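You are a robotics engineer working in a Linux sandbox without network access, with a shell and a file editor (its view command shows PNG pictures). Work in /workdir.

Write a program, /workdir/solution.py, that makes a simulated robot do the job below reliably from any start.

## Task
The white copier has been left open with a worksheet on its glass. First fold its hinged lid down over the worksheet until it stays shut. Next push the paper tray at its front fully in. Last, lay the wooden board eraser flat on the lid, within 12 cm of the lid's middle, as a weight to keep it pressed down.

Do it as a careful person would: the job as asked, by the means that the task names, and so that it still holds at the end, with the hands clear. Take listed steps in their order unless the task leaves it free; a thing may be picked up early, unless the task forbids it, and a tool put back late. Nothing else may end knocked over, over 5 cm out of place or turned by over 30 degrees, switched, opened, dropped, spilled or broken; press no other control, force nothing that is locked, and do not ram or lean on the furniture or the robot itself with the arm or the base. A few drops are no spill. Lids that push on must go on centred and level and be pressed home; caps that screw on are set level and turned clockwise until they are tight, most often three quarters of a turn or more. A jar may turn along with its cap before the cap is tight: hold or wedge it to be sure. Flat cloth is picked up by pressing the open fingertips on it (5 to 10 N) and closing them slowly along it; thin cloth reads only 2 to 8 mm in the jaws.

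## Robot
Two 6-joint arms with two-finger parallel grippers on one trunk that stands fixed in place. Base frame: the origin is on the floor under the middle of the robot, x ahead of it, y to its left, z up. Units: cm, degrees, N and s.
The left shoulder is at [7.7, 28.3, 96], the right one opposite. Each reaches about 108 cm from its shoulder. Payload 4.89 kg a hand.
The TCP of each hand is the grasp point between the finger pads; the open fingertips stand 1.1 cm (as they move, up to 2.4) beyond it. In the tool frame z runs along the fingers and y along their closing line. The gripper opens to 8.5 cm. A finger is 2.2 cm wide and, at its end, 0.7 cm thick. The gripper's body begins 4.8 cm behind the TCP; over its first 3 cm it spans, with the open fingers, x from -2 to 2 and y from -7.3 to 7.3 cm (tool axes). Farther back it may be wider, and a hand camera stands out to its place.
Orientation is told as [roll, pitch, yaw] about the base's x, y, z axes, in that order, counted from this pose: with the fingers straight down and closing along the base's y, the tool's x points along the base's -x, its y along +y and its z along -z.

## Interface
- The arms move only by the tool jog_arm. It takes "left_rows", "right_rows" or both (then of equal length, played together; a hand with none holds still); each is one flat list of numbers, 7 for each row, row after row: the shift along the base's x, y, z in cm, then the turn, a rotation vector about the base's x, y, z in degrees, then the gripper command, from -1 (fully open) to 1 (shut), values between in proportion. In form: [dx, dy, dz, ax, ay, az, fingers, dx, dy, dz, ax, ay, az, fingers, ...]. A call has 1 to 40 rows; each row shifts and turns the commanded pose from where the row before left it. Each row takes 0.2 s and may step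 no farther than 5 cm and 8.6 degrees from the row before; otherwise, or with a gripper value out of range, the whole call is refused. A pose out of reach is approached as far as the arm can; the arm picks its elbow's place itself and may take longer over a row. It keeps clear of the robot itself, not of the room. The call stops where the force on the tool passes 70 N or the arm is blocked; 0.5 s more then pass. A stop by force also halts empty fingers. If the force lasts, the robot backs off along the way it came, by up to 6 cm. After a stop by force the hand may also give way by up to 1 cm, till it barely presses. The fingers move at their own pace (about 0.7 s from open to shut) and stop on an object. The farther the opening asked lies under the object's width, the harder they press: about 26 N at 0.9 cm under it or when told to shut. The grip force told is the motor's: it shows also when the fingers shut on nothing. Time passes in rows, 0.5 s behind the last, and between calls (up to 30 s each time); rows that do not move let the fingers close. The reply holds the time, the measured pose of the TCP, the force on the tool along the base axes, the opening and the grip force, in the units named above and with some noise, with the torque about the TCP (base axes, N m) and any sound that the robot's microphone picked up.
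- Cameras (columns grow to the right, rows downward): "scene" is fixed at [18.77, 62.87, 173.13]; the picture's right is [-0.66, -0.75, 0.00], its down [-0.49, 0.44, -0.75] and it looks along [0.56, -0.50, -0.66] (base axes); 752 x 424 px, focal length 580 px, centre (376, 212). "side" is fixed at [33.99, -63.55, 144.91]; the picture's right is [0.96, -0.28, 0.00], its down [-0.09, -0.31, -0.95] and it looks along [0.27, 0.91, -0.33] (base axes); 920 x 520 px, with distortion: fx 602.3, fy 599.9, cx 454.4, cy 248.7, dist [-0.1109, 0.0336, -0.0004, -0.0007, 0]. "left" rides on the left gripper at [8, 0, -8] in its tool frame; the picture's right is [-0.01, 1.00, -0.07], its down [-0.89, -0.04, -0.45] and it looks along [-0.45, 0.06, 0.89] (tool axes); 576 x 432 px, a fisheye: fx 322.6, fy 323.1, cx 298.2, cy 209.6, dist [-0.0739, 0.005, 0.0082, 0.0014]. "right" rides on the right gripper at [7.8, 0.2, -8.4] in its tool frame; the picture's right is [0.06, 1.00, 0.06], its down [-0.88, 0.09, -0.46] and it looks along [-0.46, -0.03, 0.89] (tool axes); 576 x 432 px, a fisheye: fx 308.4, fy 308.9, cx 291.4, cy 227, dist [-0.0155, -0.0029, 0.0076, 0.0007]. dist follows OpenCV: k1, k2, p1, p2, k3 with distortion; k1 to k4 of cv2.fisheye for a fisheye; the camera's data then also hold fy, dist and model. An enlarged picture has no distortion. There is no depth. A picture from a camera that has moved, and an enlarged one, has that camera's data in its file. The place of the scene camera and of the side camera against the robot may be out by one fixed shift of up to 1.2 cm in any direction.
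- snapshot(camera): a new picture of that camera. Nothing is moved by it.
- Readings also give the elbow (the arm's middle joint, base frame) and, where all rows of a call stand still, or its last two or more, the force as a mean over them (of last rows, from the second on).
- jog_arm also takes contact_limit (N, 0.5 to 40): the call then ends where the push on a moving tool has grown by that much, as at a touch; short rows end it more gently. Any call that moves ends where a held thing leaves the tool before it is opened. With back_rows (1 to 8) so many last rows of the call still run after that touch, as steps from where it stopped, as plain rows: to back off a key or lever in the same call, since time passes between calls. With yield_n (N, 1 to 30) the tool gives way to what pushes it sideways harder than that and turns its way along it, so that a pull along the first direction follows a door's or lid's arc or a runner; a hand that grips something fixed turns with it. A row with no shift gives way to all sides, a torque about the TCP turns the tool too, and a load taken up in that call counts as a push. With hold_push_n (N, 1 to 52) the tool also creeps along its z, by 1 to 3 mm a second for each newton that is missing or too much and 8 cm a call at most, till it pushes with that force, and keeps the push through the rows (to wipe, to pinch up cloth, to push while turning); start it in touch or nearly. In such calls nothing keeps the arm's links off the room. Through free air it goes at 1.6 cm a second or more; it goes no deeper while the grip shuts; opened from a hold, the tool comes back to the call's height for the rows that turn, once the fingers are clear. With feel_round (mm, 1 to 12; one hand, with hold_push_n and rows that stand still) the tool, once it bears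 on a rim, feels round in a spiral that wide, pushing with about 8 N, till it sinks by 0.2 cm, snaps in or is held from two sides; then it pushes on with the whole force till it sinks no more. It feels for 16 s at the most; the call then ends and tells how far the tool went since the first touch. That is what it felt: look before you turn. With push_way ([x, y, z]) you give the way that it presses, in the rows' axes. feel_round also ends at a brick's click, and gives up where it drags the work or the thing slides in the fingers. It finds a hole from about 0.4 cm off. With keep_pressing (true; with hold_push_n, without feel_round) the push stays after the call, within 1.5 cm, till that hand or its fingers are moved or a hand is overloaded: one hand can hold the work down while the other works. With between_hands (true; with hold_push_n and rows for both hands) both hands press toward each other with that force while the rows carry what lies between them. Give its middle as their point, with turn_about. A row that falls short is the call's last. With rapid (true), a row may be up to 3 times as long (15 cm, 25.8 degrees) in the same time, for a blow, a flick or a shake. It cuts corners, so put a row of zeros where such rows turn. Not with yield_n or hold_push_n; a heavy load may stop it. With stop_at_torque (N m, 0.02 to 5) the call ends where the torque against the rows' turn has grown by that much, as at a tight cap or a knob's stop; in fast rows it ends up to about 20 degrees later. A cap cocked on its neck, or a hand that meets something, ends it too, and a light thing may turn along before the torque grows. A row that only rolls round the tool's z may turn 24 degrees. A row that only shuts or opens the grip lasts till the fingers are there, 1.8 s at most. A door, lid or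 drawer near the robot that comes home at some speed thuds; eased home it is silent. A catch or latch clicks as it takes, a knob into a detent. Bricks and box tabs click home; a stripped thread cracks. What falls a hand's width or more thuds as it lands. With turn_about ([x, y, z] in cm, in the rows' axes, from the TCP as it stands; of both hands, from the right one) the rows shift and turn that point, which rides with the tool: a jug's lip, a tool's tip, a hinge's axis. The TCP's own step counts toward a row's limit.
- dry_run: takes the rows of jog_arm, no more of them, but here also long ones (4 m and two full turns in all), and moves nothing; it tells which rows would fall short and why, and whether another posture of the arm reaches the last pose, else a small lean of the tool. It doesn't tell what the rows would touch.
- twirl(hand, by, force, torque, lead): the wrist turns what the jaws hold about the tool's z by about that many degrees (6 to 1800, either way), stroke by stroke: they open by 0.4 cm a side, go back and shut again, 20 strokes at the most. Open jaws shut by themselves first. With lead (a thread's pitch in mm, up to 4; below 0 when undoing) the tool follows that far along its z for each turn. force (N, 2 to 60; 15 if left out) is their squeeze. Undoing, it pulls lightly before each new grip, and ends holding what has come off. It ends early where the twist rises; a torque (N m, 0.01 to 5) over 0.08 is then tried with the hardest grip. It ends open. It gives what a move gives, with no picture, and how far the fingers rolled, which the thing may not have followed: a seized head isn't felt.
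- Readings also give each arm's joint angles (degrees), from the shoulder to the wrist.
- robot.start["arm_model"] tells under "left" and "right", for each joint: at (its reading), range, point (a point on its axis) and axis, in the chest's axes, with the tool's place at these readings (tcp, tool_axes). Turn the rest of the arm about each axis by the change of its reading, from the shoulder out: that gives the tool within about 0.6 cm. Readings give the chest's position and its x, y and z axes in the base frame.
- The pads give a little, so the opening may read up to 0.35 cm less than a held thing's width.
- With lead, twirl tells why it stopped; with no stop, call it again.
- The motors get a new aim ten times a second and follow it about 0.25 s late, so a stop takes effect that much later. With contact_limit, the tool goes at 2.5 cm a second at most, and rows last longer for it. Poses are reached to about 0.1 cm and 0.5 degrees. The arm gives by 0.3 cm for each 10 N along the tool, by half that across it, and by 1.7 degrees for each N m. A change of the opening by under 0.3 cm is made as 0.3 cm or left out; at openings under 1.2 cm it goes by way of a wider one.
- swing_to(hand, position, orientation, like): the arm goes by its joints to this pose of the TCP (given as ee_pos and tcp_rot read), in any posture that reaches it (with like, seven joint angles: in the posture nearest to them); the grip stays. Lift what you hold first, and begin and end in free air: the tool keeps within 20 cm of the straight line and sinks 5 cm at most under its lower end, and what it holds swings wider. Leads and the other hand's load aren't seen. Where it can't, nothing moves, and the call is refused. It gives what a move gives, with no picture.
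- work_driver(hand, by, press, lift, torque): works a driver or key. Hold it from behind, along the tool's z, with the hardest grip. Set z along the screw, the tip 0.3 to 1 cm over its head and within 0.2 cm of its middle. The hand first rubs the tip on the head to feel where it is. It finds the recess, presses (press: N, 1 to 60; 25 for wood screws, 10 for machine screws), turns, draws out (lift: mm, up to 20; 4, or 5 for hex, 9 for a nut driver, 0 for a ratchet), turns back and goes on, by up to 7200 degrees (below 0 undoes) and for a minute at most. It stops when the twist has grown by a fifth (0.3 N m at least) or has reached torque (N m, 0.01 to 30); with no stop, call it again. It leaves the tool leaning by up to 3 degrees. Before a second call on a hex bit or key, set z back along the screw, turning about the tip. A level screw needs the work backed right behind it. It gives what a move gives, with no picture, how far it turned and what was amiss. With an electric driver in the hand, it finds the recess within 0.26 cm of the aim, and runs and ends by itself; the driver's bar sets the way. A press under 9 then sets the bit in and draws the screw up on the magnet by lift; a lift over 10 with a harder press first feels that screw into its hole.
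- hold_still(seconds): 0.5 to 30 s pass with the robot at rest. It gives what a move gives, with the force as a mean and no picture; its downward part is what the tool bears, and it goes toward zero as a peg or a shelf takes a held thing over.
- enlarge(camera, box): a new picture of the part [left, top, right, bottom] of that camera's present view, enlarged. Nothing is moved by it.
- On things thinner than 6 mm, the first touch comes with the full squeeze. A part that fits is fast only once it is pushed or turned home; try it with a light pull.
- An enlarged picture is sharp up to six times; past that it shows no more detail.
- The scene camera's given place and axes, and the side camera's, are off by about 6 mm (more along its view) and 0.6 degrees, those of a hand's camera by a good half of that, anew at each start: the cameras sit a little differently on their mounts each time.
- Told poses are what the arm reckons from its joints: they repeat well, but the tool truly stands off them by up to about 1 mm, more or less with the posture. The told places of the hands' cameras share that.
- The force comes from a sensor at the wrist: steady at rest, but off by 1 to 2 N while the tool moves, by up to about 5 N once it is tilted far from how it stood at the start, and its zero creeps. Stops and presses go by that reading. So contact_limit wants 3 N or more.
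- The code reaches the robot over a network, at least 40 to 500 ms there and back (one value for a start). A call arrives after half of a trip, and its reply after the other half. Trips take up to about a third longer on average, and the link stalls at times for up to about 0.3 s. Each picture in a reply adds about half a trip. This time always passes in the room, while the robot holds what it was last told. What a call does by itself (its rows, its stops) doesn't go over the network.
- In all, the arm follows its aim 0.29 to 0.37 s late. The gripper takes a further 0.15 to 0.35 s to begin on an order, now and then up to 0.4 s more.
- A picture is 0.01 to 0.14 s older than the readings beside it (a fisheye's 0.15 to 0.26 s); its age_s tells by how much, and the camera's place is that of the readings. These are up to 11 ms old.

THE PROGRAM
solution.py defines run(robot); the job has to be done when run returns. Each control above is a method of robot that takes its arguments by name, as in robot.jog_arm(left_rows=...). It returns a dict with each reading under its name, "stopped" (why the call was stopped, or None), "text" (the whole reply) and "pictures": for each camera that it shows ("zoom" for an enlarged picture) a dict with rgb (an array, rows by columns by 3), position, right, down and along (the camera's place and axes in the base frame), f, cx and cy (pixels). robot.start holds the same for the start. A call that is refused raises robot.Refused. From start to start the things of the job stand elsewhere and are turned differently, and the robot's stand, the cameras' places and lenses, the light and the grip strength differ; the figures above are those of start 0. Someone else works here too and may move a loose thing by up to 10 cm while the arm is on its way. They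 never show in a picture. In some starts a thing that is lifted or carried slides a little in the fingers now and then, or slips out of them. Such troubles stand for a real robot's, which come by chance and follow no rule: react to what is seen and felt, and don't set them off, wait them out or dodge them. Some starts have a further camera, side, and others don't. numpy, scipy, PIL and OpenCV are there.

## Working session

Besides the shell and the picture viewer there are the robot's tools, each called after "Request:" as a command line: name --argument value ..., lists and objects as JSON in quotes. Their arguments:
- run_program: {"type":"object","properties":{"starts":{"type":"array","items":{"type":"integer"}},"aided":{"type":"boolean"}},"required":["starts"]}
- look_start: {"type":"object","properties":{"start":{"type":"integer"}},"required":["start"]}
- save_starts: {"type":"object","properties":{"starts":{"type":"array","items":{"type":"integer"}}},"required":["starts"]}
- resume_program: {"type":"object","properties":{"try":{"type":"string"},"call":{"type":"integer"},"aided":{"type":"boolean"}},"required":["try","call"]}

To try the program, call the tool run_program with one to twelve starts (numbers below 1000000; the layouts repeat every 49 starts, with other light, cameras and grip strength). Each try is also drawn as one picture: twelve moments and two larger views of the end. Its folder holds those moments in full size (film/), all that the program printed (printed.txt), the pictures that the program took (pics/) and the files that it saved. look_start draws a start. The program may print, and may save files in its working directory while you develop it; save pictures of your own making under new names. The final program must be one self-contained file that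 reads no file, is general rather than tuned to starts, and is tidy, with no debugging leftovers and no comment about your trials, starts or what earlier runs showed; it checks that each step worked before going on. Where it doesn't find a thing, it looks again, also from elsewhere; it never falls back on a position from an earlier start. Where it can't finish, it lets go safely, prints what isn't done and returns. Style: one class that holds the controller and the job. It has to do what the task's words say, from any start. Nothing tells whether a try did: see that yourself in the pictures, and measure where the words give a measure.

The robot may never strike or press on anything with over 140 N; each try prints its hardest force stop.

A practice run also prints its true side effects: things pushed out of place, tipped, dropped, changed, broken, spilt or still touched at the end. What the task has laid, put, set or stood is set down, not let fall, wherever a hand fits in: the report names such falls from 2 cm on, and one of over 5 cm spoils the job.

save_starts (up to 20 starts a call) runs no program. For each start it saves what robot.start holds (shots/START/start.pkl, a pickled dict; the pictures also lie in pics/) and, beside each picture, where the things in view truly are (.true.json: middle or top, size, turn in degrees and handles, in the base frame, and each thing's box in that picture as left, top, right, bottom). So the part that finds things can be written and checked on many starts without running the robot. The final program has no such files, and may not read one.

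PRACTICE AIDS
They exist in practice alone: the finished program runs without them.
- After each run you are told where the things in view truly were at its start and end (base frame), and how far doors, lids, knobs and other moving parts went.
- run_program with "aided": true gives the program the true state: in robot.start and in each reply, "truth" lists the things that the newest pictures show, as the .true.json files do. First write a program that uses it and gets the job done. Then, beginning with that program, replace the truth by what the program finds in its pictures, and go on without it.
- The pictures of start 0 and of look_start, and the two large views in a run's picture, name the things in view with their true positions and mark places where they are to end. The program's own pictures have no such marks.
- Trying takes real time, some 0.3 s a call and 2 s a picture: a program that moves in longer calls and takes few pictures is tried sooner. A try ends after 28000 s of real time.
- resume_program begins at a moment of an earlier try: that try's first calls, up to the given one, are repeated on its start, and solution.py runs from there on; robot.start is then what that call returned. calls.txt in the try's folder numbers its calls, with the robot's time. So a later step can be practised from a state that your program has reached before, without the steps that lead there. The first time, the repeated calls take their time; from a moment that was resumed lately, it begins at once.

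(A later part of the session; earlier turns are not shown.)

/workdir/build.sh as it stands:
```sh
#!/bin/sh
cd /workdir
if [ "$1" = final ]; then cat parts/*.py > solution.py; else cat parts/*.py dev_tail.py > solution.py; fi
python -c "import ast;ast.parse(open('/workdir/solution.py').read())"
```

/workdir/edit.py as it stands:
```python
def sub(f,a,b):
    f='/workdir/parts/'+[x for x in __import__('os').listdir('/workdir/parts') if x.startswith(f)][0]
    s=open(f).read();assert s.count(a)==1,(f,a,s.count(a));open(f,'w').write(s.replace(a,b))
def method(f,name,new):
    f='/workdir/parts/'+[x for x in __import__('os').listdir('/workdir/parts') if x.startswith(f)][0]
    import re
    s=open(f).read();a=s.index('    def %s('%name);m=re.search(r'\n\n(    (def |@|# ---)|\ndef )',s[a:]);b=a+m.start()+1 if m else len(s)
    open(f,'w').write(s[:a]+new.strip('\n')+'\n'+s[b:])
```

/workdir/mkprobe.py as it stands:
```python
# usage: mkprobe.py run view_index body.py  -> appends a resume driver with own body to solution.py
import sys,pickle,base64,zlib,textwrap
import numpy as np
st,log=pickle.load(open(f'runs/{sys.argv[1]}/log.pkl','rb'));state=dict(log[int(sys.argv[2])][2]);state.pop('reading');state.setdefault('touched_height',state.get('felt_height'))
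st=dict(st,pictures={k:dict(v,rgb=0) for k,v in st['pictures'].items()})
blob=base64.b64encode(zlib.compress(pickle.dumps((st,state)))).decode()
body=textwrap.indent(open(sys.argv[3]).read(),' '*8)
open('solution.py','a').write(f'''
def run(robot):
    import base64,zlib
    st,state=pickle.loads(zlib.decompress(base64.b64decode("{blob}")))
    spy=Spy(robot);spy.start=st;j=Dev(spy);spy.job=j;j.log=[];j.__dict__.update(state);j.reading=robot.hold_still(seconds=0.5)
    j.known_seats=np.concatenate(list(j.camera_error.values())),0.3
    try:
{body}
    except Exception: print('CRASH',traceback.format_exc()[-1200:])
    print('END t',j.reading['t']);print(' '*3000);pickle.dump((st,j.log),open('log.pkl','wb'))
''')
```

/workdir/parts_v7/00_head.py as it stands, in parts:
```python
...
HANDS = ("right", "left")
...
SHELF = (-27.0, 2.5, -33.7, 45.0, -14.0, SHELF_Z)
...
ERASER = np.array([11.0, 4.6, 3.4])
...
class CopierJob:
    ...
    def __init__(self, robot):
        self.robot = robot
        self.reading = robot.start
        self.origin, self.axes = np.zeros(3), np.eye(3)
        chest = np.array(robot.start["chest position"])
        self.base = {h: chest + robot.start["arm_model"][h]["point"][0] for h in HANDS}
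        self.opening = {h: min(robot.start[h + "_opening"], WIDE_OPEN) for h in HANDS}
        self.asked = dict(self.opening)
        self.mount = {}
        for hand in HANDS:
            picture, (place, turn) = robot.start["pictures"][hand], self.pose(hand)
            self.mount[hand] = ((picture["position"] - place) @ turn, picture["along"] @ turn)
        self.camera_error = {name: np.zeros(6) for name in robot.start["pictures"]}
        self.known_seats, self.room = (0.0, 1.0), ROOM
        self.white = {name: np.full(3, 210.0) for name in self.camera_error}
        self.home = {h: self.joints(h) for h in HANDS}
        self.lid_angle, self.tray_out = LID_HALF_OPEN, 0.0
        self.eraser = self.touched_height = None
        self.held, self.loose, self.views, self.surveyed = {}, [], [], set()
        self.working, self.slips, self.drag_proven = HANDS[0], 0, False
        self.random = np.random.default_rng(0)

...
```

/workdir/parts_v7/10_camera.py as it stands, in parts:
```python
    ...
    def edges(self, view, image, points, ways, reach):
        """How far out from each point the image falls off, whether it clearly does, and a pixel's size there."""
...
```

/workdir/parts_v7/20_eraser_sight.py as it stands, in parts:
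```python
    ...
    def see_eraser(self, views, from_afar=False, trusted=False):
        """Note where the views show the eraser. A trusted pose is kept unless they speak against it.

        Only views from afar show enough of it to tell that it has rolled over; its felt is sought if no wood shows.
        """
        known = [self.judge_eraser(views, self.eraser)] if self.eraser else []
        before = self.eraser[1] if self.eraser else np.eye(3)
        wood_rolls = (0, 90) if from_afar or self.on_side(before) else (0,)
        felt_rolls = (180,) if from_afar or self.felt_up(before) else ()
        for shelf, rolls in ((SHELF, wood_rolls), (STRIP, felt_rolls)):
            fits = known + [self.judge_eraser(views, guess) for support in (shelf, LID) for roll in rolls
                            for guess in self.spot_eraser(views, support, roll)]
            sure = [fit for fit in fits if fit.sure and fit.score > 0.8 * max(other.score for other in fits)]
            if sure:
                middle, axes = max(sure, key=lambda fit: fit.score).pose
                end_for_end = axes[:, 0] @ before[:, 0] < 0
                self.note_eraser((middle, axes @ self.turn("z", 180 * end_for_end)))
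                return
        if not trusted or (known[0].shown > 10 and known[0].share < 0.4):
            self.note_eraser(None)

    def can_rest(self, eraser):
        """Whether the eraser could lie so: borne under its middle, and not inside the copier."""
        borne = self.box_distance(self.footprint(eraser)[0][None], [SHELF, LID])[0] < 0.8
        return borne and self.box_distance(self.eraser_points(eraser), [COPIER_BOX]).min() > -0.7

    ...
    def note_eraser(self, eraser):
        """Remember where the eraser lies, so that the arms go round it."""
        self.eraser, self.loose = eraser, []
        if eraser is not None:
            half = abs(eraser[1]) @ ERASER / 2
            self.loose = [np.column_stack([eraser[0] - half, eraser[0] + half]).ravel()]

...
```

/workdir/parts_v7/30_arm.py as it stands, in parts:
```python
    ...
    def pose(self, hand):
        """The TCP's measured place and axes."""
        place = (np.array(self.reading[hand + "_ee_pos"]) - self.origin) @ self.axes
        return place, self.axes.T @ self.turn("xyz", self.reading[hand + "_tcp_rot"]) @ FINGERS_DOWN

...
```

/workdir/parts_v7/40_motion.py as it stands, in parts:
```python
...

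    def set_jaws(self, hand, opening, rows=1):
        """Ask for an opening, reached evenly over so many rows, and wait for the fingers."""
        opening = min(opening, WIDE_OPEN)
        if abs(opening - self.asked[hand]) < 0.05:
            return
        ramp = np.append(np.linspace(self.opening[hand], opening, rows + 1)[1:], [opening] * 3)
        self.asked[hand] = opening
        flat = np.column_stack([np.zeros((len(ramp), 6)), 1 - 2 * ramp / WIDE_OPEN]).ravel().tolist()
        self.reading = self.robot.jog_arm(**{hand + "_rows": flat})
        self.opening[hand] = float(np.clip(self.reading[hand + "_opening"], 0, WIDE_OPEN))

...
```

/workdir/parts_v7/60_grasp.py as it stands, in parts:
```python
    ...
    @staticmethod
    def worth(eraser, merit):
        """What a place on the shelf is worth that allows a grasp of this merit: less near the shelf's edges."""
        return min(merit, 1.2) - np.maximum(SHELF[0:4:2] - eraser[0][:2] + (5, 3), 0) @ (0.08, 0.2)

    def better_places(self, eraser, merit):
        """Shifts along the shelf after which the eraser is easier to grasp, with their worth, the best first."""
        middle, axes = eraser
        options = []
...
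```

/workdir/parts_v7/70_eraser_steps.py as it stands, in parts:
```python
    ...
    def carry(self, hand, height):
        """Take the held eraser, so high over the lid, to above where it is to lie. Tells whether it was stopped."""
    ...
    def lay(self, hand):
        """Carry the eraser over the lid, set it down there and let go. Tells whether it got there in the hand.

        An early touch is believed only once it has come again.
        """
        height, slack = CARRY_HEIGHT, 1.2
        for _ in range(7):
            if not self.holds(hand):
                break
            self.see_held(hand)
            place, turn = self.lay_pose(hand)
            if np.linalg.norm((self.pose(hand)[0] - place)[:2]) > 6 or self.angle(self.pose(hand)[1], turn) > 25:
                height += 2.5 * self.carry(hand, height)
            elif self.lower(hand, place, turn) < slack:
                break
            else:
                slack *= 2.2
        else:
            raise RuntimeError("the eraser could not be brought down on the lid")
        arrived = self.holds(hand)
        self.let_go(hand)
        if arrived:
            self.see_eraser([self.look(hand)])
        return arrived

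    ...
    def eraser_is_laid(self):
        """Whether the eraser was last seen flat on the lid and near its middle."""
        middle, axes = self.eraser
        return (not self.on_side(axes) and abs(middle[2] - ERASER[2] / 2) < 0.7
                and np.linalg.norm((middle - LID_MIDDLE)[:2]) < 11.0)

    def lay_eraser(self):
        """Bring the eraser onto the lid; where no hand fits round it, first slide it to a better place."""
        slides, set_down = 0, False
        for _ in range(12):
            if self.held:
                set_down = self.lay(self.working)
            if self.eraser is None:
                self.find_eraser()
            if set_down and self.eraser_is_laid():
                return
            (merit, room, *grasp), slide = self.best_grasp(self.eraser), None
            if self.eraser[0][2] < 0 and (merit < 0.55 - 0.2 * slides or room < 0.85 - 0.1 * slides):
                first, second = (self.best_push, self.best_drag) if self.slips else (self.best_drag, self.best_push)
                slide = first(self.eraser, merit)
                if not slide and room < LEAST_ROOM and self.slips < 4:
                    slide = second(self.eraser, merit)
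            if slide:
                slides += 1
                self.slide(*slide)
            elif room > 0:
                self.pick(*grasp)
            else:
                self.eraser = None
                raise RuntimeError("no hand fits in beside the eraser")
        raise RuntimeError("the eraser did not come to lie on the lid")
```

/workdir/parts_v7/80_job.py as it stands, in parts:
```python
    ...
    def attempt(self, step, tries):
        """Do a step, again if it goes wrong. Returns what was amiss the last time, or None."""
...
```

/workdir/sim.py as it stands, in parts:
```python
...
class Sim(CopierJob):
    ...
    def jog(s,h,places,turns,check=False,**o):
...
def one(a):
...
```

Request:
run_program --starts '[48,97,146]'

```text
start 48: the program ran to its end; ended at 210 s after 71 calls; force stops 0; side effects: none; picture: runs/051_start48/film.png
truly, at the start (base frame, cm): copier lid middle [91.1, -32.9, 102.3], turned to 52.5 degrees (shut 0.0, open 80.0); copier paper tray middle [71.8, -26.4, 80.3], slid to 10.0 (shut 0.0, open 22.0); board eraser middle [81.5, -55.9, 80.9], turned 166.0 degrees
truly, at the end (base frame, cm): copier lid middle [86.2, -32.3, 90.6], turned to -0.0 degrees (shut 0.0, open 80.0); copier paper tray middle [81.8, -27.5, 80.3], slid to 0.0 (shut 0.0, open 22.0); board eraser middle [86.2, -32.1, 93.1], turned 160.0 degrees
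truly, parts that move: copier lid turns from 0 (shut) to 80 (open) degrees: 52.5 at the start, -0 to 52.5 on the way, -0 at the end; copier paper tray slides from 0 (shut) to 220 (open) mm: 100 at the start, -0 to 100 on the way, 0 at the end; copier power key slides from 0 (shut) to 3 (open) mm: -0 at the start, -0 to -0 on the way, -0 at the end; copier copy key slides from 0 (shut) to 3 (open) mm: -0 at the start, -0 to -0 on the way, -0 at the end

start 97: the program ran to its end; ended at 225 s after 86 calls; force stops 0; side effects: none; picture: runs/051_start97/film.png
truly, at the start (base frame, cm): copier lid middle [91.1, -32.8, 102.3], turned to 52.5 degrees (shut 0.0, open 80.0); copier paper tray middle [71.8, -26.4, 80.3], slid to 10.0 (shut 0.0, open 22.0); board eraser middle [81.6, -55.9, 80.9], turned 166.0 degrees; framed tulip picture middle [72.2, -68.4, 133.0], turned 174.0 degrees
truly, at the end (base frame, cm): copier lid middle [86.2, -32.3, 90.6], turned to -0.0 degrees (shut 0.0, open 80.0); copier paper tray middle [81.8, -27.5, 80.3], slid to 0.0 (shut 0.0, open 22.0); board eraser middle [86.2, -32.0, 93.1], turned 167.0 degrees; framed tulip picture middle [72.2, -68.4, 133.0], turned 174.0 degrees
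truly, parts that move: copier lid turns from 0 (shut) to 80 (open) degrees: 52.5 at the start, -0 to 52.5 on the way, -0 at the end; copier paper tray slides from 0 (shut) to 220 (open) mm: 100 at the start, -0 to 100 on the way, 0 at the end; copier copy key slides from 0 (shut) to 3 (open) mm: -0 at the start, -0 to -0 on the way, -0 at the end; copier power key slides from 0 (shut) to 3 (open) mm: -0 at the start, -0 to -0 on the way, -0 at the end

start 146: the program ran to its end; ended at 207 s after 87 calls; force stops 0; side effects: none; picture: runs/051_start146/film.png
truly, at the start (base frame, cm): copier lid middle [91.1, -32.8, 102.3], turned to 52.5 degrees (shut 0.0, open 80.0); copier paper tray middle [71.8, -26.4, 80.3], slid to 10.0 (shut 0.0, open 22.0); board eraser middle [81.6, -55.9, 80.9], turned 166.0 degrees; framed tulip picture middle [72.2, -68.4, 133.0], turned 174.0 degrees
truly, at the end (base frame, cm): copier lid middle [86.2, -32.3, 90.6], turned to -0.0 degrees (shut 0.0, open 80.0); copier paper tray middle [81.8, -27.5, 80.3], slid to 0.0 (shut 0.0, open 22.0); board eraser middle [86.2, -32.2, 93.1], turned 159.0 degrees; framed tulip picture middle [72.2, -68.4, 133.0], turned 174.0 degrees
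truly, parts that move: copier lid turns from 0 (shut) to 80 (open) degrees: 52.5 at the start, -0 to 52.5 on the way, -0 at the end; copier paper tray slides from 0 (shut) to 220 (open) mm: 100 at the start, -0 to 100 on the way, 0 at the end; copier power key slides from 0 (shut) to 3 (open) mm: -0 at the start, -0 to -0 on the way, -0 at the end; copier copy key slides from 0 (shut) to 3 (open) mm: -0 at the start, -0 to -0 on the way, -0 at the end
```

```bash
cd /workdir && for s in 48 97 146; do echo == $s; grep -E "^(ERASER|GRASP|DRAG|HELD)" runs/051_start$s/printed.txt | cut -c1-120; done; sed -n '/^PICK/,/^WITHDRAW/p' runs/051_start48/printed.txt | grep " r " | cut -c1-120
echo; echo "place at pick / grasp over all logs"; for f in runs/03[469]_*/printed.txt runs/04[0348]_*/printed.txt runs/051*/printed.txt; do awk -v f=$f '/^ERASER/{e=$0} /^GRASP/{g=$0} /^LAY/{if(n++)print out; split(f,a,"/"); out=a[2]" "substr(e,8,28)" "substr(g,13,60)} /left the tool/{out=out" SLIP z "$0} END{print out}' $f; done | sed -E 's/ +/ /g' > v/picks.txt; wc -l v/picks.txt; grep SLIP v/picks.txt | cut -c1-150; python - <<'EOF'
import re,numpy as np
P=[]
for l in open('v/picks.txt'):
    m=re.search(r'\[ ?(-?[\d.]+) (-?[\d.]+)',l)
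    if m: P.append((float(m[1]),float(m[2])))
P=np.array(P);print('y',np.histogram(P[:,1],[-35,-32,-31.3,-30.5,-29.5,-28,-20])[0],'x',np.histogram(P[:,0],[-30,-23,-21.5,-19,0])[0])
EOF
```

```text
== 48
ERASER [-16.4  -28.11 -10.45] -8 tilt 0 
GRASP merit -1.15 room -0.27 right [  0.  -30.   -0.5   0.5  -1.    0. ] 8.5 0.2s
DRAG right [ 60.  -10.  -23.7   2.    0. ] [-4.6  -3.89  0.  ]
ERASER [-11.62 -30.13 -10.5 ] -8 tilt 0 
GRASP merit 0.01 room 0.51 right [  0.  -18.   -8.5   3.1   0.    0. ] 6.5 0.3s
DRAG right [ 30.    0.  -22.9   0.    0. ] [-9.38 -1.87  0.  ]
ERASER [-11.63 -30.23 -10.5 ] -8 tilt 0 
ERASER [-16.58 -31.18 -10.5 ] -8 tilt 0 
GRASP merit 0.59 room 0.80 right [  0.  -14.  -11.    1.3   0.    0. ] 6.5 0.3s
ERASER [-16.62 -31.19 -10.5 ] -8 tilt 0 
HELD [1.17 0.   1.63] [ 1.09 -0.04  1.62] [-16.57 -31.31 -10.44] -7 tilt 0 
HELD [ 1.09 -0.04  1.62] [ 1.11 -0.07  1.68] [-14.37  -4.07   5.08] -14 tilt 0 
ERASER [-14.5   -3.97   1.69] -14 tilt 0 
== 97
ERASER [-16.43 -28.02 -10.46] -8 tilt 0 
GRASP merit -1.18 room -0.23 right [  0.  -34.   -0.5   1.8  -1.    0. ] 8.5 0.2s
DRAG right [ 60.  -10.  -23.7   2.    0. ] [-4.57 -3.98  0.  ]
ERASER [-16.29 -28.05 -10.46] -8 tilt 0 
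ERASER [-18.25 -29.71 -10.5 ] -8 tilt 0 
GRASP merit -0.10 room 0.33 right [  0.  -18.   -5.5   1.8   0.    0. ] 6.5 0.2s
DRAG right [ 90.    0.  -22.9   0.    0. ] [-2.75 -2.29  0.  ]
ERASER [-18.29 -29.64 -10.51] -8 tilt 0 
ERASER [-21.05 -31.99 -10.5 ] -7 tilt 0 
GRASP merit 0.91 room 1.01 right [  0.  -18.  -12.   -0.5   0.    0. ] 6.5 0.3s
ERASER [-21.04 -32.21 -10.5 ] -7 tilt 0 
HELD [-0.46  0.    2.08] [-0.46 -0.06  2.1 ] [-21.07 -32.43 -10.48] -7 tilt 0 
HELD [-0.46 -0.06  2.1 ] [-0.49 -0.03  2.14] [-14.38  -3.99   5.17] -7 tilt 1 
ERASER [-14.43  -4.     1.69] -7 tilt 0 
== 146
ERASER [-16.37 -28.24 -10.48] -8 tilt 0 
GRASP merit -1.05 room -0.19 right [  0.  -34.   -0.5   0.5  -1.    0. ] 8.5 0.2s
DRAG right [ 60.  -10.  -23.7   0.    0. ] [-4.63 -3.76  0.  ]
ERASER [-16.4  -28.12 -10.48] -8 tilt 0 
ERASER [-18.34 -29.77 -10.49] -9 tilt 0 
GRASP merit -0.06 room 0.38 right [  0.  -18.   -6.    2.3   0.    0. ] 6.5 0.2s
DRAG right [ 90.    0.  -22.9   0.    0. ] [-2.66 -1.23  0.  ]
ERASER [-18.33 -29.76 -10.49] -9 tilt 0 
ERASER [-21.08 -31.02 -10.5 ] -10 tilt 0 
GRASP merit 0.76 room 0.86 right [  0. -16.  -9.   0.   0.   0.] 6.5 0.2s
ERASER [-20.97 -31.02 -10.49] -9 tilt 0 
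HELD [-0.1   0.    1.81] [-0.09  0.05  1.79] [-20.99 -31.01 -10.48] -9 tilt 0 
HELD [-0.09  0.05  1.79] [-0.05  0.07  1.84] [-14.43  -3.93   5.19] -15 tilt 0 
ERASER [-14.4   -4.07   1.7 ] -15 tilt 0 
  151.7 r 4 [-17.26 -31.5   -3.92] F [-0.2  0.2  0.7] op 6.48 gap 1.98 
  158.3 r 26 [-15.61 -30.18  -4.38] F [-1.1 -0.5  1.9] op 6.48 gap 0.83 15
  160.2 r 1 [-15.71 -30.16  -4.38] F [-1.  -0.7  2.4] op 6.48 gap 0.81 7
  163.7 r 12 [-15.81 -31.05  -8.86] F [ 0.1 -0.3  1.9] op 6.48 gap 0.76 7
  166.7 r 9 [-15.85 -31.02  -8.65] F [-0.9 -0.7  4.6] op 4.89 gap 0.67 
  168.5 r 4 [-15.85 -31.02  -8.65] F [-0.8 -0.7  4.5] op 4.89 gap 0.66 
  178.7 r 35 [-14.09 -27.     5.24] F [-0.7 -0.5  0.5] op 4.63 gap 1.62 12
  189.9 r 20 [-13.62  -3.81   6.93] F [ 0.1 -0.2  0.9] op 4.63 gap 3.39 12
  191.9 r 2 [-13.59  -3.74   6.13] F [0.2 0.5 0.9] op 4.63 gap 2.46 8
  196.8 r 26 [-13.64  -3.71   3.93] F [ 0.3 -0.7  1.8] op 4.63 gap 0.26 7 stopped in row 20 (right hand): the force on t
  200.2 r 9 [-13.63  -3.8    3.86] F [0.2 0.3 1.7] op 6.68 gap 0.82 
  203.0 r 6 [-13.39  -3.     8.3 ] F [-0.5  0.2  0.5] op 6.68 gap 5.65 15

place at pick / grasp over all logs
80 v/picks.txt
036_start118 [-23.43 -29.7 -10.5 ] -16 t 0.37 room 1.28 right [180. 62. 1. 4.1 1. 0. ] 8 SLIP z 191.9 r 33 [-29.97 -28.73 -1.84] F [ 0.8 -1.4 1.3] op 
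039_start156 [-21.32 -30.76 -10.49] 1 til 1.20 room 1.80 left [ 0. -36. -5. -1.3 0. 0. ] 6. SLIP z 220.7 l 25 [-21.85 -28.84 -2.74] F [-0.7 -3.2 -0.1]
044_start238 [-14.11 -27.41 -10.47] -5 ti 0.80 room 1.10 left [180. -16. -15.5 -1.3 0. 0. ] 7. SLIP z 145.3 l 18 [-12.27 -23.98 7.23] F [-0.5 0.2 0. ]
048_start503 [-17.64 -29.72 -10.5 ] 78 ti 1.06 room 1.15 right [ 0. 16. -0.5 -1.8 0. 0. ] 6.5 0.3 SLIP z 134.8 r 36 [-17.86 -30.15 -5. ] F [ 0.9 -0.5 
048_start581 [-14.17 -27.39 -10.47] -5 ti 0.80 room 1.09 left [ 0. 16. 15.5 1.3 0. 0. ] 7.0 0.3s SLIP z 163.1 l 19 [-12.42 -27.93 -4.71] F [ 0.2 -1.4 
048_start630 [-14.2 -27.43 -10.5 ] -5 ti 0.82 room 0.98 left [ 0. 18. 12. 1.8 0. 0. ] 6.5 0.3s SLIP z 162.2 l 19 [-11.78 -27.68 1.48] F [ 0.1 0.3 -0.5
y [ 1  1  8 13 35 21] x [16  4 16 43]
```

```bash
cd /workdir && grep -A9 "left the tool" runs/048_start581/printed.txt | cut -c1-140; cat summ.py; (timeout 570 python sim.py "[48,10,47,20,45,2,6,19,34,31]" "[0,1,2,3]" > v/simA.txt); python summ.py v/simA.txt 2>&1 | tail -5
```

```text
  163.1 l 19 [-12.42 -27.93  -4.71] F [ 0.2 -1.4 -0.1] op 3.14 gap 1.76 12 stopped in row 6 (left hand): the held thing left the tool; the c
   view 32 left
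HELD [ 1.22 -0.11  2.41] [0.79 0.14 2.36] [-13.76 -27.12  -6.66] -5 tilt 90 
  168.7 l 15 [-12.44 -25.9    5.49] F [ 0.1 -1.9 -0.4] op 0.0 gap 1.88 12
  plan 24 0.1s room 1.88
  180.7 l 29 [-13.08  -2.67  10.39] F [ 3.6 -1.8 -0.7] op 0.0 gap 4.79 12
SURVEY left [-16.  -23.5  -8.8]
  plan 12 0.1s room 4.79
  184.5 l 14 [-13.33 -19.7   14.11] F [ 1.5 -0.7 -0.8] op 0.0 gap 6.00 
   view 33 left
import re,sys
L=open('v/sim.txt').read().split('\n');n=0
for l in L:
    m=re.search(r'least (\S+)',l);g=re.findall(r' m(\S+) r',l)
    if l and (not m or 'FAIL' in l or float(m[1])<.6 or float(g[-1])<.1 or l.count('|')>2): print(l[:330]);n+=1
print(n,'of',len(L),sum('|' in l for l in L),'dragged')
40/0 r r (-16.1 -26.7 -7) m-3.55 r-1.72 |r [60, -10, -21, 0, 0] [-2.7, -1.6]| (-18.8 -28.3 -7) m-2.46 r-1.06 |r [-120, -20, -22, 0, 0] [-4.7, -0.3]| (-23.3 -28.5 -5) m-0.18 r0.64 |r [90, -50, -20, 2, 0] [-0.2, -0.1]| (-23.4 -28.8 -5) m0.09 r0.81 PICK l [180.0, 52.0, 11.0, 4.1, 0.0, 0.0] LAID 0 least 0.76 drag bump 0.76 cpu 26s t
44/0 r r (-15.1 -29.8 67) m0.96 r1.53 PICK r [180.0, -16.0, 10.0, 3.1, 0.0, 0.0] LAID 5 least 0.57 lay blk 1.59 cpu 11s t 85
45/0 r r (-16.5 -27.7 -13) m-1.80 r-0.60 |r [-120, -20, -24, -2, 0] [-5.6, -0.8]| (-22.2 -28.7 -14) m-1.21 r-0.22 |r [-60, -30, -23, 2, 0] [-1.3, -1.1]| (-23.5 -29.5 -15) m0.36 r1.11 PICK r [180.0, 56.0, 2.0, 4.1, 1.0, 0.0] LAID 0 least 0.69 lay cpl 1.01 cpu 19s t 134
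47/0 l r (-18.8 -30.4 42) m-2.06 r-0.41 |l [90, -40, -24, 0, 0] [-1.9, 0.7]| (-20.8 -29.8 41) m0.06 r1.99 |l [-150, -40, -27, 0, 1] [-2.7, 1.2]| (-23.4 -28.6 41) m0.83 r1.94 PICK l [180.0, 16.0, 20.0, 1.3, 0.0, 0.0] LAID 0 least 0.76 lay cpl 1.53 cpu 21s t 157
14 of 49 17 dragged
```

```bash
cd /workdir && python - <<'EOF'
from edit import *
method('60','worth','''
    def worth(eraser, merit):
        """What a place on the shelf is worth that allows a grasp of this merit: less near the shelf's edges."""
        inside = eraser[0][:2] - SHELF[0:4:2]
        overhang = max(ERASER[1] / 2 - inside[1], 0)
        return min(merit, 1.2) - np.maximum((5, 3) - inside, 0) @ (0.08, 0.2) - 0.8 * overhang
''')
sub('70','''                height += 2.5 * self.carry(hand, height)
''','''                if self.carry(hand, height):
                    height += 2.5
                    self.rest(hand)
''')
sub('40','''    def set_jaws(self''','''    def rest(self, hand):
        """Stand still for a moment, so that fingers which a stop has halted go on to the opening asked."""
        place, turn = self.pose(hand)
        self.jog(hand, np.tile(place, (4, 1)), turn)

    def set_jaws(self''')
sub('70','''                self.note_eraser(None)
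                return
            self.set_jaws(hand, opening)
''','''                self.note_eraser(None)
                self.misses = 0
                return
            self.set_jaws(hand, opening)
        self.misses += 1
''')
sub('70','''            if set_down and self.eraser_is_laid():
                return
''','''            if set_down and self.eraser_is_laid():
                return
            if self.misses > 4:
                raise RuntimeError("the fingers get no hold of the eraser")
''')
sub('00','self.working, self.slips, self.drag_proven = HANDS[0], 0, False','self.working, self.slips, self.misses, self.drag_proven = HANDS[0], 0, 0, False')
EOF
sed -n '/^    @staticmethod/,+1p' parts/60* | head; cat > cmp.py <<'EOF'
import re,sys
def load(f):
    D={}
    for l in open(f):
        g=re.findall(r'\((\S+) (\S+) \S+\) m(\S+) r(\S+)',l)
        if g: D[l.split()[0]]=(*map(float,g[-1]),l.count('|')//2,'FAIL' in l)
    return D
A,B=map(load,sys.argv[1:3]);print(len(A),len(B))
for k in A:
    if k in B and (A[k]!=B[k] or A[k][1]<-31.4 or A[k][-1]): print(k,A[k],B[k])
EOF
(timeout 570 python sim.py "[48,10,47,20,45,2,6,19,34,31]" "[0,1,2,3]" > v/simB.txt); python cmp.py v/simA.txt v/simB.txt
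```

```text
    @staticmethod
    def way_out(turns):
    @staticmethod
    def worth(eraser, merit):
    @staticmethod
    def beside(spots):
40 40
48/0 (-20.8, -31.9, 0.9, 0.99, 2, False) (-20.8, -30.9, 0.61, 0.77, 2, False)
10/1 (-12.8, -31.7, 0.99, 1.41, 0, False) (-12.8, -31.7, 0.99, 1.41, 0, False)
6/1 (-9.6, -31.8, 1.51, 2.54, 0, False) (-9.6, -31.8, 1.51, 2.54, 0, False)
6/2 (-13.9, -31.7, 1.48, 2.24, 0, False) (-13.9, -31.7, 1.48, 2.24, 0, False)
47/3 (-11.1, -29.3, -3.75, -1.74, 0, True) (-11.1, -29.3, -3.75, -1.74, 0, True)
```

```bash
cd /workdir && cp v/sim.txt v/simA.txt; timeout 575 python sim.py "range(49)" "[0]" > v/sim.txt; python cmp.py v/simA.txt v/sim.txt; grep -c "LAID" v/sim.txt; grep -B1 -m1 "^HELD" runs/051_start48/printed.txt | head -1
cat > b4.py <<'EOF'
j.surveyed={'right'};j.working='right'
j.rest('right')
print(j.attempt(j.lay_eraser,3),j.attempt(j.withdraw,3))
EOF
./build.sh; python mkprobe.py 051_start48 $(grep -B1 -m1 "^HELD" runs/051_start48/printed.txt | head -1 | awk '{print $2}') b4.py
```

```text
48 49
49
   view 22 right
```

Request:
resume_program --try "049_start48" --call 69 --aided true

```text
start 48: the program ran to its end; ended at 517 s after 125 calls; force stops 0; side effects: board eraser doesn't lie flat; board eraser was let fall 3 cm into its place; picture: runs/052_start48/film.png
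truly, at the start (base frame, cm): copier lid middle [91.1, -32.9, 102.3], turned to 52.5 degrees (shut 0.0, open 80.0); copier paper tray middle [71.8, -26.4, 80.3], slid to 10.0 (shut 0.0, open 22.0); board eraser middle [81.5, -55.9, 80.9], turned 166.0 degrees
truly, at the end (base frame, cm): copier lid middle [86.2, -32.3, 90.6], turned to -0.0 degrees (shut 0.0, open 80.0); copier paper tray middle [81.8, -27.5, 80.3], slid to 0.0 (shut 0.0, open 22.0); board eraser middle [78.1, -63.8, 78.3], turned 154.0 degrees; pocket paint case middle [83.7, 9.0, 85.0], turned -96.0 degrees; copier copy key middle [80.5, -10.1, 89.4], slid to -0.0 (shut 0.0, open 0.3); copier power key middle [90.0, -11.2, 89.4], slid to -0.0 (shut 0.0, open 0.3); pencil box middle [97.9, 5.9, 82.1], turned -96.0 degrees; copier middle [83.6, -27.7, 84.1], turned -96.0 degrees
truly, parts that move: copier lid turns from 0 (shut) to 80 (open) degrees: 52.5 at the start, -0 to 52.5 on the way, -0 at the end; copier paper tray slides from 0 (shut) to 220 (open) mm: 100 at the start, -0 to 100 on the way, 0 at the end; copier power key slides from 0 (shut) to 3 (open) mm: -0 at the start, -0 to -0 on the way, -0 at the end; copier copy key slides from 0 (shut) to 3 (open) mm: -0 at the start, -0 to -0 on the way, -0 at the end
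```

```bash
cd /workdir && head -3 runs/052_start48/printed.txt | cut -c1-130; grep -E "^(ERASER|GRASP|TROUBLE|the |None)|stopped" runs/052_start48/printed.txt | cut -c1-140 | head -40
```

```text
  190.8 r 4 [-20.67 -31.56  -4.93] F [-0.6 -0.8  1.3] op 0.0 gap 1.51 
LAY
SURVEY right [-16.  -23.5  -8.8]
ERASER None  TRUE [-19.04 -36.25 -13.17] -20 tilt 0 69
ERASER None  TRUE [-19.11 -36.67 -13.15] -20 tilt 0 69
ERASER None  TRUE [-18.97 -36.67 -13.15] -19 tilt 0 69
ERASER None  TRUE [-18.96 -36.66 -13.14] -19 tilt 0 69
ERASER None  TRUE [-18.92 -36.57 -13.13] -19 tilt 0 69
ERASER None  TRUE [-18.82 -36.56 -13.11] -19 tilt 0 69
ERASER None  TRUE [-18.82 -36.56 -13.11] -19 tilt 0 69
ERASER None  TRUE [-18.83 -36.55 -13.11] -19 tilt 0 69
TROUBLE RuntimeError('the eraser is not to be seen')
ERASER None  TRUE [-18.9  -36.52 -13.11] -20 tilt 0 69
ERASER None  TRUE [-18.89 -36.52 -13.11] -20 tilt 0 69
ERASER None  TRUE [-18.92 -36.51 -13.11] -20 tilt 0 69
ERASER None  TRUE [-18.92 -36.51 -13.11] -20 tilt 0 69
ERASER None  TRUE [-18.94 -36.49 -13.11] -20 tilt 0 69
ERASER None  TRUE [-18.93 -36.48 -13.1 ] -19 tilt 0 69
ERASER None  TRUE [-18.93 -36.48 -13.1 ] -19 tilt 0 69
ERASER None  TRUE [-18.93 -36.48 -13.1 ] -20 tilt 0 69
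TROUBLE RuntimeError('the eraser is not to be seen')
ERASER None  TRUE [-18.94 -36.48 -13.1 ] -20 tilt 0 69
ERASER None  TRUE [-18.94 -36.48 -13.11] -20 tilt 0 69
ERASER None  TRUE [-18.95 -36.48 -13.11] -20 tilt 0 69
ERASER None  TRUE [-18.94 -36.48 -13.11] -20 tilt 0 69
ERASER None  TRUE [-18.94 -36.47 -13.11] -19 tilt 0 69
ERASER None  TRUE [-18.93 -36.46 -13.1 ] -19 tilt 0 69
ERASER None  TRUE [-18.93 -36.46 -13.1 ] -19 tilt 0 69
ERASER None  TRUE [-18.93 -36.47 -13.1 ] -19 tilt 0 69
TROUBLE RuntimeError('the eraser is not to be seen')
the eraser is not to be seen None
```

```bash
cd /workdir && python - <<'EOF'
import sim
sim.Sim.holds=lambda s,h: False
o=sim.one((46,0));print(o.count('PICK'),o[o.index('FAIL'):][:90])
EOF
./build.sh final && python lint.py | head -1; awk 'length>120' solution.py; grep -n "#" solution.py | grep -v -- "-----" | cut -c1-150; rm -rf parts_v8; cp -r parts parts_v8; cp solution.py solution_v8_final.txt
```

```text
5 FAIL pick the fingers get no hold of the eraser least 2.05 pick tip 2.05 cpu 11s t 118
1498 lines 111 methods; no doc: ['__init__', 'look', 'look_round', 'behind_lid', 'on_side', 'felt_up', 'joints', 'other', 'shift', 'begin_stroke', 'holds']
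20:# The arms and their grippers.
25:ARM_BALLS = 25  # so many balls outline an arm without its hand
28:SHAFT_RADIUS = 1.3  # of the shut fingers, just behind their tips
33:SEAT_ERROR = np.array([0.3, 0.3, 0.5, 0.006, 0.006, 0.006])  # of a camera on its mount, in cm and radians
35:# The copier's build.
36:BODY = (-28.5, 0.9, -21.5, 21.5, -12.2, -2.45)  # boxes are: x from, to, y from, to, z from, to
48:STRIP = (-27.0, 2.5, -33.7, -21.5, -14.0, SHELF_Z)  # the bare part of the shelf, right of the copier
49:OPEN_CORNER = np.array([-23.0, -30.0])  # where a hand has most room on the strip
50:STRIP_SIGHT = np.array([-16.0, -23.5, -8.8])  # in view from wherever the strip is
52:# What stands round it.
55:    (-29.5, 9.0, -33.7, 45.0, -200.0, -13.7),      # shelf, lowered to let the fingertips near
56:    (-29.0, 9.0, 23.0, 200.0, -200.0, 6.0),        # things on the left
57:    (3.0, 90.0, -200.0, 200.0, -200.0, 200.0),     # back wall
58:    (-0.5, 9.0, -34.0, -25.0, -20.0, 4.5),         # plug
59:    (-1.5, 9.0, 42.0, 200.0, 14.0, 200.0),         # picture on the back wall
60:    (-57.5, 90.0, -200.0, -43.1, -200.0, 200.0),   # side wall
61:    (-42.3, -6.2, -60.0, -40.4, 26.4, 200.0),      # pictures on the side wall
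62:    (-34.0, -15.0, -60.0, -34.5, -200.0, -12.5),   # bag
63:    (-74.0, 0.0, -200.0, -49.0, -200.0, 200.0),    # window bay
69:# The eraser: a wooden block on a felt pad.
74:FRICTION_RADIUS = 5.5  # how far from its middle the shelf rubs on it, on average
75:NARROW_GRIP = 4.2  # below this opening it is held by its top and its felt, as when it lay on its side
76:TIPPED = 55.0  # turned so far from its side, it settles on its felt
77:LYING = np.array([3, 3, 0.05, 0.002, 0.002, 0.6])  # how free its pose is as it lies, in cm and radians
78:GRIPPED = np.array([0.25, 0.25, 0.12, 0.01, 0.01, 0.02])  # and as it sits between the fingers
79:SWELL = 0.05  # how much larger or smaller it may look all round
```

Request:
run_program --starts '[1224,2345,13001,24680,35791,46802,57913,68024,79135,80246,91357,102468]'

```text
start 1224: the program ran to its end; ended at 203 s after 80 calls; force stops 0; side effects: none; picture: runs/053_start1224/film.png
truly, at the start (base frame, cm): copier lid middle [91.1, -32.8, 102.3], turned to 52.5 degrees (shut 0.0, open 80.0); copier paper tray middle [71.8, -26.4, 80.3], slid to 10.0 (shut 0.0, open 22.0); board eraser middle [81.6, -55.9, 80.9], turned 166.0 degrees; framed tulip picture middle [72.2, -68.4, 133.0], turned 174.0 degrees
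truly, at the end (base frame, cm): copier lid middle [86.2, -32.3, 90.6], turned to -0.0 degrees (shut 0.0, open 80.0); copier paper tray middle [81.8, -27.5, 80.3], slid to 0.0 (shut 0.0, open 22.0); board eraser middle [86.2, -32.1, 93.1], turned 160.0 degrees; framed tulip picture middle [72.2, -68.4, 133.0], turned 174.0 degrees
truly, parts that move: copier lid turns from 0 (shut) to 80 (open) degrees: 52.5 at the start, -0 to 52.5 on the way, -0 at the end; copier paper tray slides from 0 (shut) to 220 (open) mm: 100 at the start, -0 to 100 on the way, 0 at the end; copier power key slides from 0 (shut) to 3 (open) mm: -0 at the start, -0 to -0 on the way, -0 at the end; copier copy key slides from 0 (shut) to 3 (open) mm: -0 at the start, -0 to -0 on the way, -0 at the end

start 2345: the program ran to its end; ended at 178 s after 73 calls; force stops 0; side effects: none; picture: runs/053_start2345/film.png
truly, at the start (base frame, cm): copier lid middle [11.3, 109.5, 103.1], turned to 55.6 degrees (shut 0.0, open 80.0); copier paper tray middle [6.9, 89.6, 80.5], slid to 9.44 (shut 0.0, open 22.0); board eraser middle [34.4, 104.0, 81.2], turned 85.0 degrees
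truly, at the end (base frame, cm): copier lid middle [11.2, 104.0, 90.8], turned to -0.0 degrees (shut 0.0, open 80.0); copier paper tray middle [6.9, 99.0, 80.5], slid to 0.0 (shut 0.0, open 22.0); board eraser middle [10.9, 103.8, 93.4], turned 85.0 degrees
truly, parts that move: copier lid turns from 0 (shut) to 80 (open) degrees: 55.6 at the start, -0 to 55.6 on the way, -0 at the end; copier paper tray slides from 0 (shut) to 220 (open) mm: 94.4 at the start, -0 to 94.4 on the way, 0 at the end; copier power key slides from 0 (shut) to 3 (open) mm: -0 at the start, -0 to -0 on the way, -0 at the end; copier copy key slides from 0 (shut) to 3 (open) mm: -0 at the start, -0 to -0 on the way, -0 at the end

start 13001: the program ran to its end; ended at 148 s after 63 calls; force stops 0; side effects: none; picture: runs/053_start13001/film.png
truly, at the start (base frame, cm): copier lid middle [92.8, -25.4, 101.9], turned to 48.3 degrees (shut 0.0, open 80.0); copier paper tray middle [74.9, -20.1, 80.6], slid to 9.03 (shut 0.0, open 22.0); board eraser middle [89.9, -51.0, 81.3], turned -30.0 degrees
truly, at the end (base frame, cm): copier lid middle [88.6, -25.1, 90.9], turned to -0.0 degrees (shut 0.0, open 80.0); copier paper tray middle [84.0, -20.6, 80.6], slid to 0.0 (shut 0.0, open 22.0); board eraser middle [88.6, -24.8, 93.5], turned -24.0 degrees
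truly, parts that move: copier lid turns from 0 (shut) to 80 (open) degrees: 48.3 at the start, -0 to 48.3 on the way, -0 at the end; copier paper tray slides from 0 (shut) to 220 (open) mm: 90.3 at the start, -0 to 90.3 on the way, 0 at the end; copier power key slides from 0 (shut) to 3 (open) mm: -0 at the start, -0 to -0 on the way, -0 at the end; copier copy key slides from 0 (shut) to 3 (open) mm: -0 at the start, -0 to -0 on the way, -0 at the end

start 24680: the program ran to its end; ended at 148 s after 61 calls; force stops 0; side effects: none; picture: runs/053_start24680/film.png
truly, at the start (base frame, cm): copier lid middle [81.3, 23.2, 100.9], turned to 44.3 degrees (shut 0.0, open 80.0); copier paper tray middle [64.3, 11.7, 80.3], slid to 11.69 (shut 0.0, open 22.0); board eraser middle [96.4, 1.3, 81.0], turned 50.0 degrees
truly, at the end (base frame, cm): copier lid middle [78.9, 20.7, 90.6], turned to -0.0 degrees (shut 0.0, open 80.0); copier paper tray middle [72.4, 20.1, 80.3], slid to 0.0 (shut 0.0, open 22.0); board eraser middle [78.7, 20.7, 93.2], turned 50.0 degrees
truly, parts that move: copier lid turns from 0 (shut) to 80 (open) degrees: 44.3 at the start, -0 to 44.3 on the way, -0 at the end; copier paper tray slides from 0 (shut) to 220 (open) mm: 116.9 at the start, -0 to 116.9 on the way, 0 at the end; copier power key slides from 0 (shut) to 3 (open) mm: -0 at the start, -0 to -0 on the way, -0 at the end; copier copy key slides from 0 (shut) to 3 (open) mm: -0 at the start, -0 to -0 on the way, -0 at the end

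start 35791: the program ran to its end; ended at 204 s after 78 calls; force stops 0; side effects: none; picture: runs/053_start35791/film.png
truly, at the start (base frame, cm): copier lid middle [81.6, 17.9, 101.3], turned to 47.6 degrees (shut 0.0, open 80.0); copier paper tray middle [64.2, 9.2, 80.1], slid to 10.0 (shut 0.0, open 22.0); board eraser middle [98.4, -0.7, 80.7], turned -50.0 degrees
truly, at the end (base frame, cm): copier lid middle [78.5, 15.3, 90.4], turned to -0.0 degrees (shut 0.0, open 80.0); copier paper tray middle [72.0, 15.5, 80.1], slid to 0.0 (shut 0.0, open 22.0); board eraser middle [78.3, 15.4, 92.9], turned -46.0 degrees
truly, parts that move: copier lid turns from 0 (shut) to 80 (open) degrees: 47.6 at the start, -0 to 47.6 on the way, -0 at the end; copier paper tray slides from 0 (shut) to 220 (open) mm: 100 at the start, -0 to 100 on the way, 0 at the end; copier power key slides from 0 (shut) to 3 (open) mm: -0 at the start, -0 to -0 on the way, -0 at the end; copier copy key slides from 0 (shut) to 3 (open) mm: -0 at the start, -0 to -0 on the way, -0 at the end

start 46802: the program ran to its end; ended at 197 s after 88 calls; force stops 0; side effects: none; picture: runs/053_start46802/film.png
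truly, at the start (base frame, cm): copier lid middle [82.7, -34.0, 103.8], turned to 53.8 degrees (shut 0.0, open 80.0); copier paper tray middle [63.9, -30.3, 81.6], slid to 8.59 (shut 0.0, open 22.0); board eraser middle [78.0, -59.1, 82.3], turned 75.0 degrees
truly, at the end (base frame, cm): copier lid middle [77.6, -34.1, 91.9], turned to -0.0 degrees (shut 0.0, open 80.0); copier paper tray middle [72.5, -30.0, 81.6], slid to 0.0 (shut 0.0, open 22.0); board eraser middle [77.6, -34.0, 94.5], turned 73.0 degrees
truly, parts that move: copier lid turns from 0 (shut) to 80 (open) degrees: 53.8 at the start, -0 to 53.8 on the way, -0 at the end; copier paper tray slides from 0 (shut) to 220 (open) mm: 85.9 at the start, -0 to 85.9 on the way, 0 at the end; copier power key slides from 0 (shut) to 3 (open) mm: -0 at the start, -0 to -0 on the way, -0 at the end; copier copy key slides from 0 (shut) to 3 (open) mm: -0 at the start, -0 to -0 on the way, -0 at the end

start 57913: the program ran to its end; ended at 152 s after 63 calls; force stops 0; side effects: none; picture: runs/053_start57913/film.png
truly, at the start (base frame, cm): copier lid middle [99.0, -15.0, 101.6], turned to 47.8 degrees (shut 0.0, open 80.0); copier paper tray middle [80.5, -13.0, 80.3], slid to 9.19 (shut 0.0, open 22.0); board eraser middle [97.2, -41.0, 81.0], turned -106.0 degrees
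truly, at the end (base frame, cm): copier lid middle [95.0, -15.5, 90.6], turned to -0.0 degrees (shut 0.0, open 80.0); copier paper tray middle [89.6, -11.9, 80.3], slid to 0.0 (shut 0.0, open 22.0); board eraser middle [91.2, -15.8, 93.2], turned -89.0 degrees
truly, parts that move: copier lid turns from 0 (shut) to 80 (open) degrees: 47.8 at the start, -0 to 47.8 on the way, -0 at the end; copier paper tray slides from 0 (shut) to 220 (open) mm: 91.9 at the start, -0 to 91.9 on the way, 0 at the end; copier power key slides from 0 (shut) to 3 (open) mm: -0 at the start, -0 to -0 on the way, -0 at the end; copier copy key slides from 0 (shut) to 3 (open) mm: -0 at the start, -0 to -0 on the way, -0 at the end

start 68024: the program ran to its end; ended at 207 s after 79 calls; force stops 0; side effects: none; picture: runs/053_start68024/film.png
truly, at the start (base frame, cm): copier lid middle [81.1, 29.6, 103.8], turned to 52.1 degrees (shut 0.0, open 80.0); copier paper tray middle [62.7, 18.0, 81.8], slid to 11.64 (shut 0.0, open 22.0); board eraser middle [92.0, 9.5, 82.5], turned 50.0 degrees
truly, at the end (base frame, cm): copier lid middle [77.6, 26.3, 92.1], turned to -0.0 degrees (shut 0.0, open 80.0); copier paper tray middle [71.1, 26.0, 81.8], slid to 0.0 (shut 0.0, open 22.0); board eraser middle [77.3, 26.3, 94.7], turned 49.0 degrees
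truly, parts that move: copier lid turns from 0 (shut) to 80 (open) degrees: 52.1 at the start, -0 to 52.1 on the way, -0 at the end; copier paper tray slides from 0 (shut) to 220 (open) mm: 116.4 at the start, -0 to 116.4 on the way, 0 at the end; copier copy key slides from 0 (shut) to 3 (open) mm: -0 at the start, -0 to -0 on the way, -0 at the end; copier power key slides from 0 (shut) to 3 (open) mm: -0 at the start, -0 to -0 on the way, -0 at the end

start 79135: the program ran to its end; ended at 185 s after 72 calls; force stops 0; side effects: none; picture: runs/053_start79135/film.png
truly, at the start (base frame, cm): copier lid middle [78.2, 34.4, 102.5], turned to 50.0 degrees (shut 0.0, open 80.0); copier paper tray middle [61.9, 24.2, 80.9], slid to 9.38 (shut 0.0, open 22.0); board eraser middle [89.5, 10.6, 81.6], turned -92.0 degrees
truly, at the end (base frame, cm): copier lid middle [75.0, 31.3, 91.2], turned to -0.0 degrees (shut 0.0, open 80.0); copier paper tray middle [68.5, 30.8, 80.9], slid to 0.0 (shut 0.0, open 22.0); board eraser middle [74.7, 31.5, 93.8], turned -99.0 degrees
truly, parts that move: copier lid turns from 0 (shut) to 80 (open) degrees: 50 at the start, -0 to 50 on the way, -0 at the end; copier paper tray slides from 0 (shut) to 220 (open) mm: 93.8 at the start, -0 to 93.8 on the way, 0 at the end; copier power key slides from 0 (shut) to 3 (open) mm: -0 at the start, -0 to -0 on the way, -0 at the end; copier copy key slides from 0 (shut) to 3 (open) mm: -0 at the start, -0 to -0 on the way, -0 at the end

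start 80246: the program ran to its end; ended at 236 s after 94 calls; force stops 0; side effects: none; picture: runs/053_start80246/film.png
truly, at the start (base frame, cm): copier lid middle [81.3, 23.2, 100.9], turned to 44.3 degrees (shut 0.0, open 80.0); copier paper tray middle [64.3, 11.7, 80.3], slid to 11.69 (shut 0.0, open 22.0); board eraser middle [96.4, 1.3, 81.0], turned 50.0 degrees; copier copy key middle [57.8, 29.7, 89.5], slid to -0.0 (shut 0.0, open 0.3)
truly, at the end (base frame, cm): copier lid middle [78.9, 20.7, 90.6], turned to -0.0 degrees (shut 0.0, open 80.0); copier paper tray middle [72.4, 20.1, 80.3], slid to 0.0 (shut 0.0, open 22.0); board eraser middle [77.3, 19.2, 93.2], turned 41.0 degrees
truly, parts that move: copier lid turns from 0 (shut) to 80 (open) degrees: 44.3 at the start, -0 to 44.3 on the way, -0 at the end; copier paper tray slides from 0 (shut) to 220 (open) mm: 116.9 at the start, -0 to 116.9 on the way, 0 at the end; copier copy key slides from 0 (shut) to 3 (open) mm: -0 at the start, -0 to -0 on the way, -0 at the end; copier power key slides from 0 (shut) to 3 (open) mm: -0 at the start, -0 to -0 on the way, -0 at the end

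start 91357: the program ran to its end; ended at 193 s after 78 calls; force stops 0; side effects: none; picture: runs/053_start91357/film.png
truly, at the start (base frame, cm): copier lid middle [81.6, 17.9, 101.3], turned to 47.6 degrees (shut 0.0, open 80.0); copier paper tray middle [64.2, 9.2, 80.1], slid to 10.0 (shut 0.0, open 22.0); board eraser middle [98.4, -0.7, 80.7], turned -50.0 degrees
truly, at the end (base frame, cm): copier lid middle [78.5, 15.3, 90.4], turned to -0.0 degrees (shut 0.0, open 80.0); copier paper tray middle [72.0, 15.5, 80.1], slid to 0.0 (shut 0.0, open 22.0); board eraser middle [78.3, 15.5, 92.9], turned -51.0 degrees
truly, parts that move: copier lid turns from 0 (shut) to 80 (open) degrees: 47.6 at the start, -0 to 47.6 on the way, -0 at the end; copier paper tray slides from 0 (shut) to 220 (open) mm: 100 at the start, -0 to 100 on the way, 0 at the end; copier power key slides from 0 (shut) to 3 (open) mm: -0 at the start, -0 to -0 on the way, -0 at the end; copier copy key slides from 0 (shut) to 3 (open) mm: -0 at the start, -0 to -0 on the way, -0 at the end

start 102468: the program ran to its end; ended at 354 s after 134 calls; force stops 0; side effects: none; picture: runs/053_start102468/film.png
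truly, at the start (base frame, cm): copier lid middle [92.2, 5.7, 102.0], turned to 47.8 degrees (shut 0.0, open 80.0); copier paper tray middle [71.4, 7.7, 80.8], slid to 11.47 (shut 0.0, open 22.0); board eraser middle [94.4, -21.8, 81.5], turned 7.0 degrees
truly, at the end (base frame, cm): copier lid middle [88.2, 5.2, 91.1], turned to -0.0 degrees (shut 0.0, open 80.0); copier paper tray middle [82.8, 8.9, 80.8], slid to 0.0 (shut 0.0, open 22.0); board eraser middle [88.6, 6.7, 93.7], turned 151.0 degrees
truly, parts that move: copier lid turns from 0 (shut) to 80 (open) degrees: 47.8 at the start, -0 to 47.8 on the way, -0 at the end; copier paper tray slides from 0 (shut) to 220 (open) mm: 114.7 at the start, -0 to 114.7 on the way, 0 at the end; copier power key slides from 0 (shut) to 3 (open) mm: -0 at the start, -0 to -0 on the way, -0 at the end; copier copy key slides from 0 (shut) to 3 (open) mm: -0 at the start, -0 to -0 on the way, -0 at the end
```

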